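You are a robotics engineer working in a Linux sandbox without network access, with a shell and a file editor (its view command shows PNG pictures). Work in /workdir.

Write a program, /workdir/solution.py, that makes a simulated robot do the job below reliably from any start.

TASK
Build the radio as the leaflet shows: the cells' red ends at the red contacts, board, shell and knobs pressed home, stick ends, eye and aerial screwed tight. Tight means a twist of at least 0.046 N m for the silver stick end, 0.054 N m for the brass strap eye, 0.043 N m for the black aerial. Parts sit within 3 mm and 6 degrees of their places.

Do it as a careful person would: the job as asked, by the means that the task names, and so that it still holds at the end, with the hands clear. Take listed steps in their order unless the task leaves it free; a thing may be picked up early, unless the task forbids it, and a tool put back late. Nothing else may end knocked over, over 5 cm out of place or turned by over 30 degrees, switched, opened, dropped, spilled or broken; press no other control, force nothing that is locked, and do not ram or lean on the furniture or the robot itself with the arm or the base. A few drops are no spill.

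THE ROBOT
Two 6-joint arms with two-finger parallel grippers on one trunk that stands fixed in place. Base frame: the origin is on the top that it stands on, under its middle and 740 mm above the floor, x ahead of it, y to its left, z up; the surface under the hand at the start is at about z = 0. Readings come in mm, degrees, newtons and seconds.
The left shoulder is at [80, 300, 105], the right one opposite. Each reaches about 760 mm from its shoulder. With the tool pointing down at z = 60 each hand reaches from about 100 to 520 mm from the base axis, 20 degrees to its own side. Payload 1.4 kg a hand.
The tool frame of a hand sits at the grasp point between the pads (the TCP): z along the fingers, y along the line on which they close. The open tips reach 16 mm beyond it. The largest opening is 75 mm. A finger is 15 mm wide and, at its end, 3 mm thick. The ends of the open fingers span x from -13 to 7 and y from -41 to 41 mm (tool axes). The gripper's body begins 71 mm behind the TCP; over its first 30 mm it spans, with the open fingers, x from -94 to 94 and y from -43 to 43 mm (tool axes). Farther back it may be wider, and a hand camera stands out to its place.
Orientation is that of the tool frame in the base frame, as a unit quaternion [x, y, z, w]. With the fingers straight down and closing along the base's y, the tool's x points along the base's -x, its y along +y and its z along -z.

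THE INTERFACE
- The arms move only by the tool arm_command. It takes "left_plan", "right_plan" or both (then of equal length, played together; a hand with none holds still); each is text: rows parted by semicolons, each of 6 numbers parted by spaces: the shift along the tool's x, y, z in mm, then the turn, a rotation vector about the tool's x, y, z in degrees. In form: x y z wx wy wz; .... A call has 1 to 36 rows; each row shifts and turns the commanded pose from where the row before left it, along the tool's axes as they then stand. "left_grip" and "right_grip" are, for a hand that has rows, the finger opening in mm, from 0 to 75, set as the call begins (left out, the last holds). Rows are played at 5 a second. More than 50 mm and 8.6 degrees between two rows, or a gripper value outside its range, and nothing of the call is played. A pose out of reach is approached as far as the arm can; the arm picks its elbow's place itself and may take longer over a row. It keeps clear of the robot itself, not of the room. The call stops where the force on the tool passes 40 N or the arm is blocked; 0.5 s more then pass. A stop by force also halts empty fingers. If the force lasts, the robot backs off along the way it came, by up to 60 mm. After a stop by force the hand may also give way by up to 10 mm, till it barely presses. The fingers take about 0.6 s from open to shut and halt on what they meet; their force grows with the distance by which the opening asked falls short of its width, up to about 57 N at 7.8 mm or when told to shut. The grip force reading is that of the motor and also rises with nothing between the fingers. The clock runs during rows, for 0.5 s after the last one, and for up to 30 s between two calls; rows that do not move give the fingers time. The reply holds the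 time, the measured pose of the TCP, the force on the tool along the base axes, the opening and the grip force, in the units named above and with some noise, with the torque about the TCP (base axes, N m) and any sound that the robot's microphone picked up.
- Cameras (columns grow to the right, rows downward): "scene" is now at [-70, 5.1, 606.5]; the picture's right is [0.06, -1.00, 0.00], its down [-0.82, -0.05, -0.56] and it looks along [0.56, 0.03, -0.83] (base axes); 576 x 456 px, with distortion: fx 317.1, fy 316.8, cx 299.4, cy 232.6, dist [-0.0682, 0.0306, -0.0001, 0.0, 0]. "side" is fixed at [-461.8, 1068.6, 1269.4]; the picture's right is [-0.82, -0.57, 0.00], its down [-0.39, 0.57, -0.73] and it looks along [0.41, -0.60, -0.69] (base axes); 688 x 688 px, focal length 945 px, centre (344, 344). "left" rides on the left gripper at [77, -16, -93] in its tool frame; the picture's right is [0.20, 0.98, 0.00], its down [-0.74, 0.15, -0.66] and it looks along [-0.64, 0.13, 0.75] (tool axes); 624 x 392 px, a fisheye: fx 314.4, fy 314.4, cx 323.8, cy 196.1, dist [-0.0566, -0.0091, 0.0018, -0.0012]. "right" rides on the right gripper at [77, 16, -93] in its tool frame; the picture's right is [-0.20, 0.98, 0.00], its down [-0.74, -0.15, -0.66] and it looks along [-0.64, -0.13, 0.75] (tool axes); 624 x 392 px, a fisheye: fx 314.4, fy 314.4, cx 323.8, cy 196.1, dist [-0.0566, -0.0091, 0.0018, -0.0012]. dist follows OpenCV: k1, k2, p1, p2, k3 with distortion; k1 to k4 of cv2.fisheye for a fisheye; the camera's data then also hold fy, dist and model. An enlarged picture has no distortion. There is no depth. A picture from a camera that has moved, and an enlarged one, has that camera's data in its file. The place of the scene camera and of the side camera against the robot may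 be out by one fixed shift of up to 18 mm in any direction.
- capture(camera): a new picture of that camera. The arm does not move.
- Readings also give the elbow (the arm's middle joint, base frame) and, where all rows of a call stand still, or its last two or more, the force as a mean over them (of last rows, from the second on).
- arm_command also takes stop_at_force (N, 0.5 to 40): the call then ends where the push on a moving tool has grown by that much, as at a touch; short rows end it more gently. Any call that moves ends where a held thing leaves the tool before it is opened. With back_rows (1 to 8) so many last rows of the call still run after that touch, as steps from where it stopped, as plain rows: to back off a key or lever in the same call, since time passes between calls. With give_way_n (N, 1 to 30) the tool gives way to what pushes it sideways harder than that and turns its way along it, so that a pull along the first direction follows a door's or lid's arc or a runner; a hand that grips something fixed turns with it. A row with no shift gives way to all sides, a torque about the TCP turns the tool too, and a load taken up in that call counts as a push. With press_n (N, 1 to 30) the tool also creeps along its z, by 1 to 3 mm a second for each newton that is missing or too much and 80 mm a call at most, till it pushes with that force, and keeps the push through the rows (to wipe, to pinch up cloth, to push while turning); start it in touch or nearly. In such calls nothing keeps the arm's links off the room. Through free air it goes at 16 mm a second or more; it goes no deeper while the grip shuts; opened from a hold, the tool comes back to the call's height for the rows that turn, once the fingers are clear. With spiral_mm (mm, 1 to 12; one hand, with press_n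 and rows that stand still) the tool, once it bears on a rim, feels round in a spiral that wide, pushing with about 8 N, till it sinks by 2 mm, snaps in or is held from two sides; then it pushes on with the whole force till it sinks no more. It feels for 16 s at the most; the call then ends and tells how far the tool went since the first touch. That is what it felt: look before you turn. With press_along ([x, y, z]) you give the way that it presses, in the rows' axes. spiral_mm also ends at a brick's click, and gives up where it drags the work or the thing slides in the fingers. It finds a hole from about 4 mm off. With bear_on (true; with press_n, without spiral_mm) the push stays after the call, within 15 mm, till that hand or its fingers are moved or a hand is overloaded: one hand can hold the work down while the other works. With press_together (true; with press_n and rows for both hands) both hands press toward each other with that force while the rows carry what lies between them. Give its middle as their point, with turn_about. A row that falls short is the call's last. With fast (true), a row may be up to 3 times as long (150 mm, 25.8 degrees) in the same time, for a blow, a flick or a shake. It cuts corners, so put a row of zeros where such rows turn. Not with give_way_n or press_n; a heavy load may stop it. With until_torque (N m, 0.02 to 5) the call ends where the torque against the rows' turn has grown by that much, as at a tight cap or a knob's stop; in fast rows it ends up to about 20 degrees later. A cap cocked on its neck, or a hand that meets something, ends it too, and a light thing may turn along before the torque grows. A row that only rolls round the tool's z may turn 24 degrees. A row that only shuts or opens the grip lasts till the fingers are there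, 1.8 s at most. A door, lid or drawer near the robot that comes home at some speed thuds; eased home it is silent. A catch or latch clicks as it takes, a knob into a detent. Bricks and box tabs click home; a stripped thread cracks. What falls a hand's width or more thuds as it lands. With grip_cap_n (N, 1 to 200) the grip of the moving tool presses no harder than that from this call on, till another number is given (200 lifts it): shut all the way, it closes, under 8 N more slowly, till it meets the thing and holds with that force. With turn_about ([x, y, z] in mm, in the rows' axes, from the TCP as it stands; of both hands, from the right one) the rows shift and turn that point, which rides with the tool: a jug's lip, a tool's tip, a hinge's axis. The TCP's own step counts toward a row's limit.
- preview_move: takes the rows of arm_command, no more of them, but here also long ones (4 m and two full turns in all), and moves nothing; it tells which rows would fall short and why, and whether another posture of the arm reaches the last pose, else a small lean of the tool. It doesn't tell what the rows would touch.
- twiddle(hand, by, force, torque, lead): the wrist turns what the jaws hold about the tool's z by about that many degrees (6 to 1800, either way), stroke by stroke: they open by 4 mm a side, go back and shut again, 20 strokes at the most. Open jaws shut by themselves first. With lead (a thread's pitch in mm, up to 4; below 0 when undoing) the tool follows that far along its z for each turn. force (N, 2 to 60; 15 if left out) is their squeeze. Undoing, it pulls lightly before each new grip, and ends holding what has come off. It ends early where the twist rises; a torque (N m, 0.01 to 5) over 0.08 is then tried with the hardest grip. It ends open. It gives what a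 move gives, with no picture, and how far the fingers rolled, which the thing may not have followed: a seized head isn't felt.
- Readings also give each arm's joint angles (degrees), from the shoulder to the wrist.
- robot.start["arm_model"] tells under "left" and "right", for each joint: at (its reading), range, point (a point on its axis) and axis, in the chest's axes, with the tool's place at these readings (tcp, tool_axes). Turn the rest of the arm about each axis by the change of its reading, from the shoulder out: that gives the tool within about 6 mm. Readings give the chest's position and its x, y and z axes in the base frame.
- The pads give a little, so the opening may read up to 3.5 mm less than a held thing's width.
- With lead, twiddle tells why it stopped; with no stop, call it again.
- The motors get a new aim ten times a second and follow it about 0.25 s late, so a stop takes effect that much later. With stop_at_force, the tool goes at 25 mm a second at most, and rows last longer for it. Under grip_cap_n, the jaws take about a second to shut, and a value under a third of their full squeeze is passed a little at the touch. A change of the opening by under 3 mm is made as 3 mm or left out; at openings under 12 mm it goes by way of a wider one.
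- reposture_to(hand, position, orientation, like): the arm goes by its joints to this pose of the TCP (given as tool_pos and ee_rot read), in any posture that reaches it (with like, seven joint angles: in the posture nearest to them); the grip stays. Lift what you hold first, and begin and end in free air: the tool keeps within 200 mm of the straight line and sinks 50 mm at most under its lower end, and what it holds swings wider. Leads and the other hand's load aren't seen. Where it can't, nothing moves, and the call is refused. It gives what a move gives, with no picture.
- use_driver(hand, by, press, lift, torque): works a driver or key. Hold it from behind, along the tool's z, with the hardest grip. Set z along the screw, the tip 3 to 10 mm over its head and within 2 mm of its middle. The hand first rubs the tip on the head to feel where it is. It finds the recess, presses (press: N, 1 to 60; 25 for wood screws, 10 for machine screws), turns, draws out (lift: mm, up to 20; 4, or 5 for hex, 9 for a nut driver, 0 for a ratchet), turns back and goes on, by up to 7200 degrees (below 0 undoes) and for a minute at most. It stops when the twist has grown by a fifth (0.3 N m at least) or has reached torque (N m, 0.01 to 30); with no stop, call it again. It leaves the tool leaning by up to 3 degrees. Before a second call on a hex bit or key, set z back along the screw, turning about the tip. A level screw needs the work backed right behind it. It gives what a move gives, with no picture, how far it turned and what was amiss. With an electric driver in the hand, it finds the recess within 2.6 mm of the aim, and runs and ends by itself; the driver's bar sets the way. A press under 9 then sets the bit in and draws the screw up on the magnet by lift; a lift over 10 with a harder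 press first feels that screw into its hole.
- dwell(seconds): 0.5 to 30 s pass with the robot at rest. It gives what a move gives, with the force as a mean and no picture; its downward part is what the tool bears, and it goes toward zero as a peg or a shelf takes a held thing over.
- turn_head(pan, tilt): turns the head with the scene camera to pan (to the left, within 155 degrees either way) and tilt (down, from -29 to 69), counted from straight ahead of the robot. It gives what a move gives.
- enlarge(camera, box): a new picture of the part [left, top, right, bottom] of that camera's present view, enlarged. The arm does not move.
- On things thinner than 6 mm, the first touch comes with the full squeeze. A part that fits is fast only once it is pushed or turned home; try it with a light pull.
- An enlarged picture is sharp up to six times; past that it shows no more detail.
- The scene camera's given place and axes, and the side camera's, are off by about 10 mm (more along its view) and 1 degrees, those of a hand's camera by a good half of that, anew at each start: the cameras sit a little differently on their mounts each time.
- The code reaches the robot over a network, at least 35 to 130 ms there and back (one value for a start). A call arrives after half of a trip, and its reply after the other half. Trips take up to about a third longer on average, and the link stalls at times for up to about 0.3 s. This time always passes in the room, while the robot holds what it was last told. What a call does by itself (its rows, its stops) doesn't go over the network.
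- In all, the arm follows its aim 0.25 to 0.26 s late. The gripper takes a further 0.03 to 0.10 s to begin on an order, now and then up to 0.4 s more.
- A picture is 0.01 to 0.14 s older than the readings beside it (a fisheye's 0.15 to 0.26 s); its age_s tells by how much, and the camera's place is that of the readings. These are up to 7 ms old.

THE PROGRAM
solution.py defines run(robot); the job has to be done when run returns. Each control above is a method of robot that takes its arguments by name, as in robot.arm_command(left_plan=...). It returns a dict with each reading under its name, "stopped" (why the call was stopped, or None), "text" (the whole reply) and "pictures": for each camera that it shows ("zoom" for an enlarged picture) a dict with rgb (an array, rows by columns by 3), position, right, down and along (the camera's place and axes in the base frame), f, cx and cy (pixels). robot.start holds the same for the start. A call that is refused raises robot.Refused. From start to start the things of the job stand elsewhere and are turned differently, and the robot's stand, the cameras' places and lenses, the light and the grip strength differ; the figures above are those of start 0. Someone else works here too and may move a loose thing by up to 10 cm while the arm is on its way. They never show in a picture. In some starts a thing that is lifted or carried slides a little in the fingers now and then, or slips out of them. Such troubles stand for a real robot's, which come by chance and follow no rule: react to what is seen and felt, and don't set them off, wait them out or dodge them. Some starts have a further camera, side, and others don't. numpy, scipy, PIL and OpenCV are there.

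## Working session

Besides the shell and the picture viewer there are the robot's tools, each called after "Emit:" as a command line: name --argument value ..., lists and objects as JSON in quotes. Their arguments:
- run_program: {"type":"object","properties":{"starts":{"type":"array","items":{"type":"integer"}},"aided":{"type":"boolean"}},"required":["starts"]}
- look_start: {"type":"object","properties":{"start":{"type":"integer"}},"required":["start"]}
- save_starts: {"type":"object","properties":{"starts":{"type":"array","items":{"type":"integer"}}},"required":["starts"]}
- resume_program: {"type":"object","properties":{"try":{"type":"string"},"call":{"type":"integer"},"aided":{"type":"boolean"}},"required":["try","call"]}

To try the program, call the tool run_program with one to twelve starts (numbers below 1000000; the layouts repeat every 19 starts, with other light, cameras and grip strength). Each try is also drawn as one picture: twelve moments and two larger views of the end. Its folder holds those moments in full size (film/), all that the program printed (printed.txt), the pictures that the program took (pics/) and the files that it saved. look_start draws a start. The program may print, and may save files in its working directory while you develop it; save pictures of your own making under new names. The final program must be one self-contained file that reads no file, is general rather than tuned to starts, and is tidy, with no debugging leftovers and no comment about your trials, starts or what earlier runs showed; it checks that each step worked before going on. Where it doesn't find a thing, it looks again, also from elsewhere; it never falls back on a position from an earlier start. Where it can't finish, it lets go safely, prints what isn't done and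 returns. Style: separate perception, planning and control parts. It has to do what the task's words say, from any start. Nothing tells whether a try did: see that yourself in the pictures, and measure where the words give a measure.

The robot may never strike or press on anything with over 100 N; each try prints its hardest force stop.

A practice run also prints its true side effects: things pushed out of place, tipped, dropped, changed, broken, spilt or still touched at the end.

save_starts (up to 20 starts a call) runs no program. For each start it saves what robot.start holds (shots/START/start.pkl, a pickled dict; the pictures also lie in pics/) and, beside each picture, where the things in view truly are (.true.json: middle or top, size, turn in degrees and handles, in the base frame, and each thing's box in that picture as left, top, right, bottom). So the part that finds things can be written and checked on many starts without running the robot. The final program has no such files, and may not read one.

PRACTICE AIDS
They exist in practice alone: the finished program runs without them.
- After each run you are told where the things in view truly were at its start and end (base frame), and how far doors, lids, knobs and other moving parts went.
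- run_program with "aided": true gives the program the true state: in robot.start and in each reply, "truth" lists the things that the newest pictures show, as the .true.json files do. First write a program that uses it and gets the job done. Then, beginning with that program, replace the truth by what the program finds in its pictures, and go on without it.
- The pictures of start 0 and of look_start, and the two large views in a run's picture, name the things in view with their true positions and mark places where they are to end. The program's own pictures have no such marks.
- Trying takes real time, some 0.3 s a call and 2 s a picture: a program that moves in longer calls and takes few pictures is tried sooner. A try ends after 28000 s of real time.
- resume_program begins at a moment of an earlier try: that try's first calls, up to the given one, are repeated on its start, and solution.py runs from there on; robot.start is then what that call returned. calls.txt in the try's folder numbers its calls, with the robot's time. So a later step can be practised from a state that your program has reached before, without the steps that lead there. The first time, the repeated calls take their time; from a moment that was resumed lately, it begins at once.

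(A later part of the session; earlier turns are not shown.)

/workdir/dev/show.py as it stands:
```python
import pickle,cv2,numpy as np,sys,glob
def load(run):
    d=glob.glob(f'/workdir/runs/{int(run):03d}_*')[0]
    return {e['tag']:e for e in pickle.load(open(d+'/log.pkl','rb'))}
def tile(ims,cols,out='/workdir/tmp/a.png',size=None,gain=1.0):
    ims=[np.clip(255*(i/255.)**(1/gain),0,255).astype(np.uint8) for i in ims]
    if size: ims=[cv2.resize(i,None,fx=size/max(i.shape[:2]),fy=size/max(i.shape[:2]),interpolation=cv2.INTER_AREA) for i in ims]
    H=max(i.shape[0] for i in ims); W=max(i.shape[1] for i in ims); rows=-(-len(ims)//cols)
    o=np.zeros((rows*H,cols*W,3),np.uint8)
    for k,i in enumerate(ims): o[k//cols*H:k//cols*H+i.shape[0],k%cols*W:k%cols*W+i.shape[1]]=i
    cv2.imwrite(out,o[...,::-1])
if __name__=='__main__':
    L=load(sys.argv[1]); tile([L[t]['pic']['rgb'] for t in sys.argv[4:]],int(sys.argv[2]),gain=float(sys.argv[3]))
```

View /workdir/tmp/a.png

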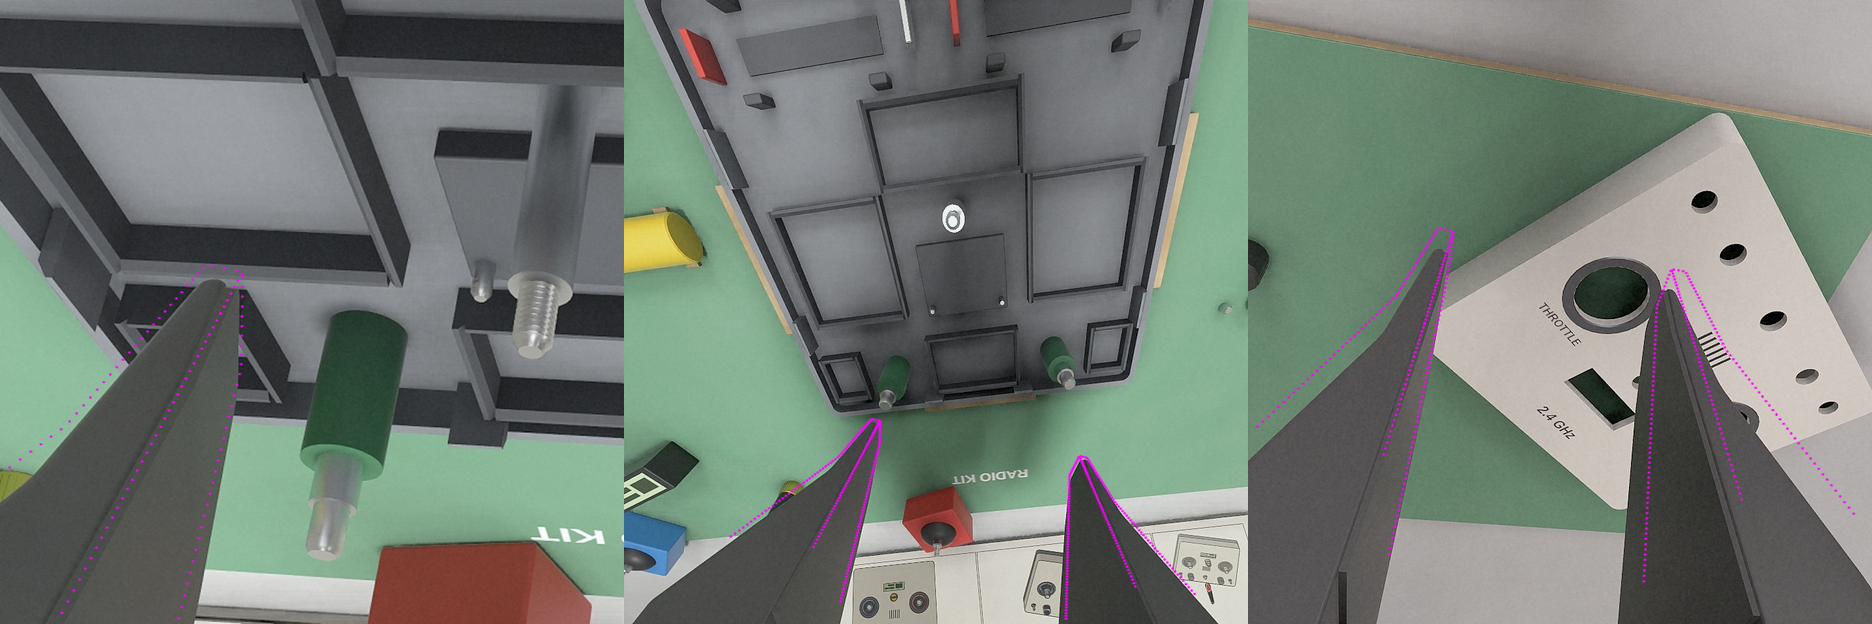

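```bash
cd /workdir; ls; ls src dev tmp runs; cat src/a_geometry.py src/b_shape.py
```

```text
dev
pics
runs
shots
solution.py
src
start0
tmp
dev:
cam.py
e1.py
e2.py
e3.py
exp_base.py
kin.py
lib.py
show.py
views.py

runs:
002_start4
003_start4
004_start4
005_start4
006_start4
007_start9
008_start9

src:
a_geometry.py
b_shape.py
d_camera.py
e_fit.py

tmp:
a.png
b.png
back.pkl
back2.pkl
c.png
jig.py
poses.pkl
sc0.png
sc1.png
sc2.png
t1.py
t2.py
t3.py
t4.py
t5.py
t6.py
t7.py
t8.py
t9.py
w8.pkl
"""Builds the kit radio with two arms.

Parts of this file:
  geometry    poses and rotations
  shapes      what the kit's parts and the fingers look like
  perception  cameras, fitting shapes to pictures, finding parts
  arms        kinematics and the correction of the readings by sight
  planning    grasps, views, free places and paths
  control     moves and the skills made of them
  job         the leaflet's steps

Lengths are in mm, angles in degrees, forces in N. Poses are 4 x 4 matrices.
"""
import itertools
from dataclasses import dataclass, field

import cv2
import numpy as np
from scipy.spatial import ConvexHull
from scipy.spatial.transform import Rotation

# ======================================================================
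# Geometry
# ======================================================================

X, Y, Z = np.eye(3)
DOWN = np.diag([-1.0, 1.0, -1.0])  # fingers straight down, hand camera toward the robot


def rot_x(angle):
    c, s = np.cos(np.radians(angle)), np.sin(np.radians(angle))
    return np.array([[1, 0, 0], [0, c, -s], [0, s, c]])


def rot_y(angle):
    c, s = np.cos(np.radians(angle)), np.sin(np.radians(angle))
    return np.array([[c, 0, s], [0, 1, 0], [-s, 0, c]])


def rot_z(angle):
    c, s = np.cos(np.radians(angle)), np.sin(np.radians(angle))
    return np.array([[c, -s, 0], [s, c, 0], [0, 0, 1]])


def turn(vector):
    """Rotation matrix of a rotation vector."""
    return cv2.Rodrigues(np.radians(np.asarray(vector, float)))[0]


def turn_vector(R):
    return Rotation.from_matrix(R).as_rotvec(degrees=True)


def pose(position=(0, 0, 0), R=None):
    T = np.eye(4)
    T[:3, 3] = position
    if R is not None:
        T[:3, :3] = R
    return T


def inverse(T):
    return pose(-T[:3, :3].T @ T[:3, 3], T[:3, :3].T)


def apply(T, points):
    return np.asarray(points, float) @ T[:3, :3].T + T[:3, 3]


def shifted(T, shift):
    return pose(T[:3, 3] + shift, T[:3, :3])


def step_between(A, B):
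    """Shift and turn, along A's own axes, that lead from pose A to pose B."""
    D = inverse(A) @ B
    return np.r_[D[:3, 3], turn_vector(D[:3, :3])]


def stepped(T, step):
    return T @ pose(step[:3], turn(step[3:]))


def norm(vectors):
    return np.linalg.norm(vectors, axis=-1)


def unit(vectors):
    vectors = np.asarray(vectors, float)
    return vectors / (norm(vectors)[..., None] + 1e-12)


def angle_between(a, b):
    return np.degrees(np.arccos(np.clip(unit(a) @ unit(b), -1, 1)))


def turn_onto(a, b):
    """Smallest rotation that takes direction a to direction b."""
    axis = np.cross(a, b)
    if norm(axis) < 1e-9:
        axis = np.cross(a, X if abs(unit(a)[0]) < 0.9 else Y)
    return turn(unit(axis) * angle_between(a, b))


def heading(vector):
    return np.degrees(np.arctan2(vector[1], vector[0]))


# ======================================================================
# Shapes
# ======================================================================

class Shape:
    """A rigid thing as a camera sees it: edges to look for and convex solids that hide them."""

    SKIN = 0.25  # solids hide only what lies deeper than this behind their surface

    def __init__(self, spacing=1.0):
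        self.spacing = spacing
        self.points = np.zeros((0, 3))
        self.tangents = np.zeros((0, 3))
        self.rounds = []   # (low centre, high centre, low radius, high radius) of round bodies
        self.solids = []   # corner points of each convex solid
        self._planes = None

    def line(self, a, b):
        a, b = np.array(a, float), np.array(b, float)
        count = max(1, round(norm(b - a) / self.spacing))
        along = (np.arange(count) + 0.5)[:, None] / count
        return self._edge(a + along * (b - a), np.tile(unit(b - a), (count, 1)))

    def loop(self, corners):
        for a, b in zip(corners, np.roll(corners, -1, axis=0)):
            self.line(a, b)
        return self

    def arc(self, centre, radius, start=0, end=360, axes=np.eye(3)):
        count = max(round((end - start) / 36), round(np.radians(end - start) * radius / self.spacing))
        a = np.radians(start + (end - start) * (np.arange(count) + 0.5) / count)
        radial = np.c_[np.cos(a), np.sin(a), 0 * a] @ axes.T
        return self._edge(centre + radius * radial, np.cross(axes[:, 2], radial))

    def rectangle(self, centre, size, radius=0):
        """A level outline, with round corners if a radius is given."""
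        half = np.r_[size, 0] / 2
        for k, signs in enumerate([(1, 1, 0), (-1, 1, 0), (-1, -1, 0), (1, -1, 0)]):
            inner = centre + (half - radius) * signs
            following = centre + (half - radius) * [-signs[1], signs[0], 0]
            out = rot_z(90 * k) @ Y * radius
            self.line(inner + out, following + out)
            if radius:
                self.arc(inner, radius, 90 * k, 90 * k + 90)
        return self

    def solid(self, corners):
        self.solids.append(np.array(corners, float))
        self._planes = None
        return self

    def block(self, xy, size, low, high):
        """An upright box that hides what lies behind it, without edges of its own."""
        return self.solid([(xy[0] + i * size[0] / 2, xy[1] + j * size[1] / 2, z)
                           for i in (-1, 1) for j in (-1, 1) for z in (low, high)])

    def box(self, xy, size, low, high, bevel=0.0):
        size, low, high = np.array(size) - 2 * bevel, low + bevel, high - bevel
        self.rectangle(np.r_[xy, low], size).rectangle(np.r_[xy, high], size)
        for signs in itertools.product((-0.5, 0.5), repeat=2):
            self.line(np.r_[xy + size * signs, low], np.r_[xy + size * signs, high])
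        return self.block(xy, size, low, high)

    def lathe(self, xy, profile, rims=()):
        """An upright round body from (height, radius) pairs; rims lists the pairs that show as edges."""
        a = np.radians(np.arange(0, 360, 20))
        for (z0, r0), (z1, r1) in zip(profile, profile[1:]):
            if z1 > z0:
                self.rounds.append((np.r_[xy, z0], np.r_[xy, z1], r0, r1))
                self.solid(np.vstack([np.c_[xy[0] + r * np.cos(a), xy[1] + r * np.sin(a), z + 0 * a]
                                      for z, r in ((z0, r0), (z1, r1))]))
        for k in rims:
            self.arc(np.r_[xy, profile[k][0]], profile[k][1])
        return self

    def add(self, other, T=np.eye(4)):
        self._edge(apply(T, other.points), other.tangents @ T[:3, :3].T)
        self.rounds += [(apply(T, a), apply(T, b), r0, r1) for a, b, r0, r1 in other.rounds]
        for corners in other.solids:
            self.solid(apply(T, corners))
        return self

    def _edge(self, points, tangents):
        self.points = np.vstack([self.points, points])
        self.tangents = np.vstack([self.tangents, tangents])
        return self

    def corners(self):
        return np.vstack(self.solids)

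    def planes(self):
        """The faces of all solids as rows (normal, offset), and the row at which each solid begins."""
        if self._planes is None:
            faces = [np.unique(ConvexHull(c).equations.round(5), axis=0) for c in self.solids]
            self._planes = np.vstack(faces), np.cumsum([0] + [len(f) for f in faces[:-1]])
        return self._planes

    def edges_from(self, eye):
        """Edge points and tangents, with the outlines that the round bodies have from this eye."""
        points, tangents = [self.points], [self.tangents]
        for a, b, r0, r1 in self.rounds:
            length = norm(b - a)
            axis = (b - a) / length
            height = (eye - a) @ axis
            across = eye - a - height * axis
            cosine = (r0 + (r1 - r0) * height / length) / (norm(across) + 1e-9)
            if abs(cosine) >= 1 or length < 0.6 * self.spacing:
                continue
            count = max(1, round(length / self.spacing))
            along = (np.arange(count) + 0.5)[:, None] / count
            for side in (-1, 1):
                out = cosine * unit(across) + side * np.sqrt(1 - cosine ** 2) * np.cross(axis, unit(across))
                p, q = a + r0 * out, b + r1 * out
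                points.append(p + along * (q - p))
                tangents.append(np.tile(unit(q - p), (count, 1)))
        return np.vstack(points), np.vstack(tangents)

    def hides(self, points, eye, skin=SKIN):
        """For each point: does a solid lie between it and the eye?"""
        if not self.solids or not len(points):
            return np.zeros(len(points), bool)
        planes, starts = self.planes()
        planes = planes.astype(np.float32)
        at_point = points.astype(np.float32) @ planes[:, :3].T + planes[:, 3] + np.float32(skin)
        at_eye = eye.astype(np.float32) @ planes[:, :3].T + planes[:, 3] + np.float32(skin)
        change = at_point - at_eye
        crossing = at_point / np.where(np.abs(change) < 1e-6, np.float32(1e-6), change)
        enters = change > -1e-6
        first = np.maximum.reduceat(np.where(enters, crossing, 0), starts, axis=1)
        last = np.minimum.reduceat(np.where(enters, 1, crossing), starts, axis=1)
        return (np.maximum(first, 0) < np.minimum(last, 1)).any(axis=1)

    def distance(self, points):
        """A lower bound of each point's distance from the solids, below zero inside them."""
        planes, starts = self.planes()
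        return np.maximum.reduceat(points @ planes[:, :3].T + planes[:, 3], starts, axis=1).min(axis=1)
```

```bash
cd /workdir; cat src/d_camera.py src/e_fit.py dev/lib.py dev/kin.py
```

```text
# ======================================================================
# Perception: cameras
# ======================================================================

class Lens:
    """Projects points of a camera's frame into its plain, distorted picture."""

    def __init__(self, data):
        self.focal = np.array([data['f'], data.get('fy', data['f'])])
        self.centre = np.array([data['cx'], data['cy']])
        self.size = np.array(data['rgb'].shape[1::-1])
        self.fisheye = data.get('model') == 'fisheye'
        self.dist = np.r_[data.get('dist', []), np.zeros(5)]

    def pixels(self, points):
        points = np.atleast_2d(points)
        k = self.dist
        radius = norm(points[:, :2]) + 1e-9
        if self.fisheye:
            t = np.arctan2(radius, points[:, 2])
            bent = t * (1 + k[0] * t ** 2 + k[1] * t ** 4 + k[2] * t ** 6 + k[3] * t ** 8)
        else:
            t = radius / np.maximum(points[:, 2], 1e-6)
            bent = t * (1 + k[0] * t ** 2 + k[1] * t ** 4 + k[4] * t ** 6)
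        return self.centre + self.focal * points[:, :2] * (bent / radius)[:, None]


def camera_pose(data):
    axes = np.array([data['right'], data['down'], data['along']], float).T
    u, _, v = np.linalg.svd(axes)
    return pose(data['position'], u @ v)


class Picture:
    """An enlarged, undistorted picture, with the camera's pose T as well as it is known."""

    def __init__(self, data, T=None):
        self.rgb = np.asarray(data['rgb'])
        self.f = data['f']
        self.centre = np.array([data['cx'], data['cy']], float)
        self.size = np.array(self.rgb.shape[1::-1])
        self.T = camera_pose(data) if T is None else T
        self.tones = cv2.GaussianBlur(np.log(self.rgb.astype(np.float32) + 12), (0, 0), 0.8)

    @property
    def eye(self):
        return self.T[:3, 3]

    def project(self, points):
        local = apply(inverse(self.T), points)
        return self.centre + self.f * local[..., :2] / np.maximum(local[..., 2:], 1e-6)

    def rays(self, pixels):
        flat = (np.asarray(pixels, float) - self.centre) / self.f
        return np.concatenate([flat, np.ones_like(flat[..., :1])], axis=-1) @ self.T[:3, :3].T

    def at_height(self, pixels, height):
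        rays = self.rays(pixels)
        return self.eye + rays * (height - self.eye[2]) / np.minimum(rays[..., 2:], -1e-3)

    def scale(self, point):
        """Pixels to the mm at this point."""
        return self.f / apply(inverse(self.T), point)[..., 2]

    def contains(self, pixels, margin=0):
        return ((pixels >= margin) & (pixels <= self.size - 1 - margin)).all(axis=-1)

    def sample(self, layer, pixels):
        pixels = np.asarray(pixels, np.float32)
        grid = pixels.reshape(len(pixels), -1, 2)
        values = cv2.remap(layer, grid, None, cv2.INTER_LINEAR, borderMode=cv2.BORDER_REPLICATE)
        return values.reshape(pixels.shape[:-1] + layer.shape[2:])


# ======================================================================
# Perception: fitting a shape to the edges in pictures
# ======================================================================

EDGE_CONTRAST = 0.035  # change of log colour per pixel at which an edge counts half


@dataclass
class Fit:
    T: np.ndarray            # the shape's pose
    support: float           # share of the visible edge points that lie on an edge of the picture
    length: float            # mm of edge that were in view
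    information: np.ndarray  # inverse covariance of a step along the shape's own axes


class Outline:
    """The edge points of a shape that one picture can show."""

    def __init__(self, picture, shape, T, hiders=(), limit=900):
        eye = apply(inverse(T), picture.eye)
        points, tangents = shape.edges_from(eye)
        world = apply(T, points)
        keep = np.flatnonzero(picture.contains(picture.project(world), 4) & (picture.scale(world) > 0)
                              & (norm(np.cross(tangents, unit(points - eye))) > 0.25))
        stride = len(keep) // (2 * limit) + 1
        keep = keep[::stride]
        keep = keep[~shape.hides(points[keep], eye)]
        for other, place, skin in hiders:
            back = inverse(place)
            keep = keep[~other.hides(apply(back, world[keep]), apply(back, picture.eye), skin)]
        self.picture, self.chosen, self.points, self.tangents = picture, keep, points[keep], tangents[keep]
        self.spacing = shape.spacing * stride
        self.pixels = picture.project(world[keep])
        self.scale = picture.scale(world[keep])
        along = unit(picture.project(apply(T, self.points + 0.1 * self.tangents)) - self.pixels)
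        self.normals = np.c_[-along[:, 1], along[:, 0]]
        self.found = self.strength = None

    def search(self, reach, count=4):
        """Notes the strongest edges within reach (mm) across each point, as offsets in pixels."""
        scale = np.median(self.scale)
        pitch = max(1.0, reach * scale / 16)
        half = int(np.ceil(reach * scale / pitch)) + 4
        offsets = pitch * np.arange(-half, half + 1)
        along = self.normals @ [[0, -1], [1, 0]]
        sideways = np.linspace(-1, 1, 5) * max(1.5, 0.5 * scale * min(self.spacing, 2.0))
        grid = (self.pixels[:, None, None] + offsets[:, None] * self.normals[:, None, None]
                + sideways[:, None, None] * along[:, None, None])
        profile = self.picture.sample(self.picture.tones, grid).mean(axis=1)
        slope = norm(profile[:, 3:-1] - profile[:, 1:-3] + 0.5 * (profile[:, 4:] - profile[:, :-4])) / 4
        left, middle, right = slope[:, :-2], slope[:, 1:-1], slope[:, 2:]
        peaks = np.where((middle >= left) & (middle > right), middle, 0)
        best = np.argsort(-peaks, axis=1)[:, :count]
        left, middle, right, peaks = (np.take_along_axis(a, best, 1) for a in (left, middle, right, peaks))
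        between = np.clip(0.5 * (left - right) / np.minimum(left - 2 * middle + right, -1e-9), -0.5, 0.5)
        self.found = offsets[best + 3] + pitch * between
        self.strength = peaks ** 2 / (peaks ** 2 + EDGE_CONTRAST ** 2)
        return self

    def misses(self, T):
        """How far (mm) each noted edge lies from its point at pose T, and how a step of T moves the point."""
        to_camera = inverse(self.picture.T) @ T
        local = apply(to_camera, self.points)
        pixels = self.picture.centre + self.picture.f * local[:, :2] / local[:, 2:]
        moved = ((pixels - self.pixels) * self.normals).sum(axis=1)
        pull = np.c_[self.normals, -(self.normals * local[:, :2]).sum(axis=1) / local[:, 2]] @ to_camera[:3, :3]
        return (self.found - moved[:, None]) / self.scale[:, None], np.c_[pull, np.radians(np.cross(self.points, pull))]

    def blur(self, spread):
        """The spread (mm) to allow, which is never finer than the pixels."""
        return np.hypot(spread, 0.8 / self.scale)

    def votes(self, misses, spread):
        return self.strength * np.exp(-0.5 * (misses / self.blur(spread)[:, None]) ** 2)


def belief(T, shift, tilt, spin=None, axes=np.eye(3)):
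    """Information matrix for steps of T, from tolerances along and about the given world axes."""
    shift, turns = np.broadcast_to(shift, 3), np.broadcast_to(tilt, 3).astype(float)
    if spin is not None:
        turns[2] = spin
    local = np.kron(np.eye(2), axes.T @ T[:3, :3])
    return local.T @ np.diag(1.0 / np.r_[shift, turns] ** 2) @ local


def fit_shape(pictures, shape, T, prior, hiders=None, reaches=(4.0, 2.0, 1.0), expected=None):
    """Moves the shape from pose T until its edges lie on those of the pictures.

    The prior (an information matrix) holds it near the expected pose, or else near T.
    hiders gives for each picture the (shape, pose, skin) of what may stand in front.
    """
    expected = T if expected is None else expected
    hiders = hiders or [()] * len(pictures)
    information, outlines = np.zeros((6, 6)), []
    for reach in reaches:
        outlines = [Outline(p, shape, T, h) for p, h in zip(pictures, hiders)]
        outlines = [o.search(reach) for o in outlines if len(o.points) > 5]
        for spread in reach * np.array([0.5, 0.35, 0.25, 0.17, 0.12, 0.12]):
            information, gradient = np.zeros((6, 6)), -prior @ step_between(expected, T)
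            for outline in outlines:
                misses, slopes = outline.misses(T)
                votes = outline.votes(misses, spread)
                votes /= votes.sum(axis=1, keepdims=True) + 0.25
                votes *= (outline.spacing / 5.0 / outline.blur(max(spread / 2, 0.12)) ** 2)[:, None]
                information += (slopes.T * votes.sum(axis=1)) @ slopes
                gradient += slopes.T @ (votes * misses).sum(axis=1)
            T = stepped(T, np.linalg.solve(information + prior, gradient))
    length = sum(o.spacing * len(o.points) for o in outlines)
    agreeing = sum(o.spacing * o.votes(o.misses(T)[0], 0.25).max(axis=1).sum() for o in outlines)
    return Fit(T, agreeing / max(length, 1.0), length, information)
import glob,sys,os
sys.path.insert(0,'/workdir/dev')
for _f in sorted(glob.glob('/workdir/src/*.py')): exec(compile(open(_f).read(),_f,'exec'))
from show import load,tile
np.set_printoptions(precision=2,suppress=True,linewidth=170)
def overlay(pic,items,gain=1.4,up=1,hiders=()):
    im=np.clip(255*(pic.rgb/255.)**(1/gain),0,255).astype(np.uint8)
    if up!=1: im=cv2.resize(im,None,fx=up,fy=up,interpolation=cv2.INTER_CUBIC)
    for k,(sh,T) in enumerate(items):
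        o=Outline(pic,sh,T,hiders,limit=9000)
        for p in o.pixels: cv2.circle(im,tuple(np.round(((p+.5)*up-.5)*16).astype(int)),10,[(255,0,255),(0,255,255),(255,255,0),(255,0,0)][k%4],-1,cv2.LINE_AA,4)
    return im
def rectify(pic,T,z,half=(100,90),res=8,centre=(0,0)):
    u=np.arange(-half[0]*res,half[0]*res)/res+centre[0]; v=-np.arange(-half[1]*res,half[1]*res)/res+centre[1]
    U,V=np.meshgrid(u,v); px=pic.project(apply(T,np.stack([U,V,U*0+z],-1)))
    return pic.sample(pic.rgb,px)
def grid(im,half,res,centre=(0,0),step=10,gain=1.5):
    im=np.clip(255*(im/255.)**(1/gain),0,255).astype(np.uint8); o=im.copy()
    for a in range(-200,201,step):
        x=int((a-centre[0]+half[0])*res); y=int((half[1]-a+centre[1])*res)
        cv2.line(o,(x,0),(x,9999),(255,255,0),1); cv2.line(o,(0,y),(9999,y),(255,255,0),1)
    o=cv2.addWeighted(im,.75,o,.25,0)
    for a in range(-200,201,step):
        x=int((a-centre[0]+half[0])*res); y=int((half[1]-a+centre[1])*res)
        cv2.putText(o,str(a),(x+1,12),0,.4,(255,255,255)); cv2.putText(o,str(a),(1,y-2),0,.4,(255,255,255))
    return o
def bundle(pics,poses,model,p,free,hiders=None,group=None,reaches=(2,1.5,1,.7,.5),sig=1.0,prior=None,verbose=True):
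    """joint fit of shape parameters and one pose per picture"""
    p=dict(p); p0=dict(p); poses=list(poses); n=len(free); exp=list(poses); group=group or list(range(len(pics)))
    for reach in reaches:
        sh=model(p); pert=[model({**p,k:p[k]+1e-3}) for k in free]
        outs=[]; S=[]
        for i,pic in enumerate(pics):
            T=poses[group[i]]; o=Outline(pic,sh,T,hiders[i] if hiders else (),limit=3000).search(reach); eye=apply(inverse(T),pic.eye); outs.append(o)
            base=sh.edges_from(eye)[0]; D=[]
            for q in pert:
                e=q.edges_from(eye)[0]; D.append((e-base)[o.chosen]/1e-3 if e.shape==base.shape else 0*o.points)
            S.append(np.array(D))
        dp=np.zeros(n); P0=[o.points.copy() for o in outs]
        for spread in reach*np.array([.5,.35,.25,.2,.15,.15]):
            N=n+6*len(poses); H=np.zeros((N,N)); g=np.zeros(N)
            H[:n,:n]=np.eye(n)/sig**2; g[:n]=-(np.array([p[k]-p0[k] for k in free])+dp)/sig**2
            for i,o in enumerate(outs):
                Si=S[i]; o.points=P0[i]+np.tensordot(dp,Si,1); i=group[i]; m,J=o.misses(poses[i]); v=o.votes(m,spread); v/=v.sum(1,keepdims=True)+.25; v*=(o.spacing/5/o.blur(max(spread/2,.12))**2)[:,None]
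                JJ=np.c_[np.einsum('knj,nj->nk',Si,J[:,:3]),J]; ix=np.r_[np.arange(n),n+6*i+np.arange(6)]
                H[np.ix_(ix,ix)]+=(JJ.T*v.sum(1))@JJ; g[ix]+=JJ.T@(v*m).sum(1)
                Pr=belief(exp[i],*(prior or (8,4))); H[np.ix_(ix[n:],ix[n:])]+=Pr; g[ix[n:]]-=Pr@step_between(exp[i],poses[i])
            d=np.linalg.solve(H,g); dp+=d[:n]; poses=[stepped(T,d[n+6*i:n+6*i+6]) for i,T in enumerate(poses)]
        for k,v in zip(free,dp): p[k]+=v
    sd=np.sqrt(np.diag(np.linalg.inv(H)))[:n]
    if verbose:
        print('  '.join(f'{k}={p[k]:.2f}({s:.2f})' for k,s in zip(free,sd)))
        print('support',np.array([o.votes(o.misses(T)[0],.25).max(1).mean() for o,T in zip(outs,[poses[g] for g in group])]))
    return p,poses
import numpy as np
from scipy.spatial.transform import Rotation as Rot
def pose(p,R=None):
    T=np.eye(4); T[:3,3]=p
    if R is not None: T[:3,:3]=R
    return T
def read_pose(r,h): return pose(r[h+'_tool_pos'],Rot.from_quat(r[h+'_ee_rot']).as_matrix())
DOWN=np.diag([-1.,1,-1])
def Rz(a):
    c,s=np.cos(np.radians(a)),np.sin(np.radians(a)); return np.array([[c,-s,0],[s,c,0],[0,0,1.]])
def Ry(a):
    c,s=np.cos(np.radians(a)),np.sin(np.radians(a)); return np.array([[c,0,s],[0,1.,0],[-s,0,c]])
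def Rx(a):
    c,s=np.cos(np.radians(a)),np.sin(np.radians(a)); return np.array([[1.,0,0],[0,c,-s],[0,s,c]])
def inv(T): return pose(-T[:3,:3].T@T[:3,3],T[:3,:3].T)
class Kin:
    def __init__(s,h):
        s.sg=1 if h=='right' else -1
        s.base=np.array([60.,-300.*s.sg,0]); s.sh=np.array([20.,0,105]); s.l1=264.; s.l2=252.24; s.bend=13.76; s.l3=74.; s.tcp=np.array([-44.,0,-166.3])
        s.lim=np.array([[-148,173],[-88,118],[2,175],[-88,88],[2,178],[-118,118.]])
    def fk(s,q,all=False):
        R=Rz(s.sg*q[0]); p=s.base+R@s.sh; pts=[p]
        p=p+R@Ry(q[1])@[0,0,s.l1]; pts.append(p)
        p=p+R@Ry(q[1]+q[2]-s.bend)@[0,0,s.l2]; pts.append(p)
        R=R@Ry(q[1]+q[2]+q[3]-180); p=p+R@[0,0,-s.l3]; pts.append(p)
        R=R@Rx(-s.sg*(q[4]-90))@Rz(-s.sg*q[5]); T=pose(p+R@s.tcp,R@DOWN)
        return (T,pts) if all else T
    def ik(s,T):
        R=T[:3,:3]@DOWN; W=T[:3,3]-R@s.tcp-s.base
        psi=np.degrees(np.arctan2(W[1],W[0])); M=Rz(-psi)@R
        a=np.degrees(np.arcsin(np.clip(-M[1,2],-1,1))); ph=np.degrees(np.arctan2(M[0,2],M[2,2])); ro=np.degrees(np.arctan2(M[1,0],M[1,1]))
        P=Rz(-psi)@W+Ry(ph)@[0,0,s.l3]-s.sh; d=np.hypot(P[0],P[2])
        c=(d*d-s.l1**2-s.l2**2)/(2*s.l1*s.l2)
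        if abs(c)>1: return None
        e=np.arccos(c); q2=np.degrees(np.arctan2(P[0],P[2])-np.arctan2(s.l2*np.sin(e),s.l1+s.l2*np.cos(e))); q4=np.degrees(e)+s.bend
        return np.array([s.sg*psi,q2,q4,ph+180-q2-q4,90-s.sg*a,-s.sg*ro])
    def margin(s,q): return -99 if q is None else min((q-s.lim[:,0]).min(),(s.lim[:,1]-q).min())
def q6(r,h): return np.delete(np.array(r[h+'_joint angles']),2)
```

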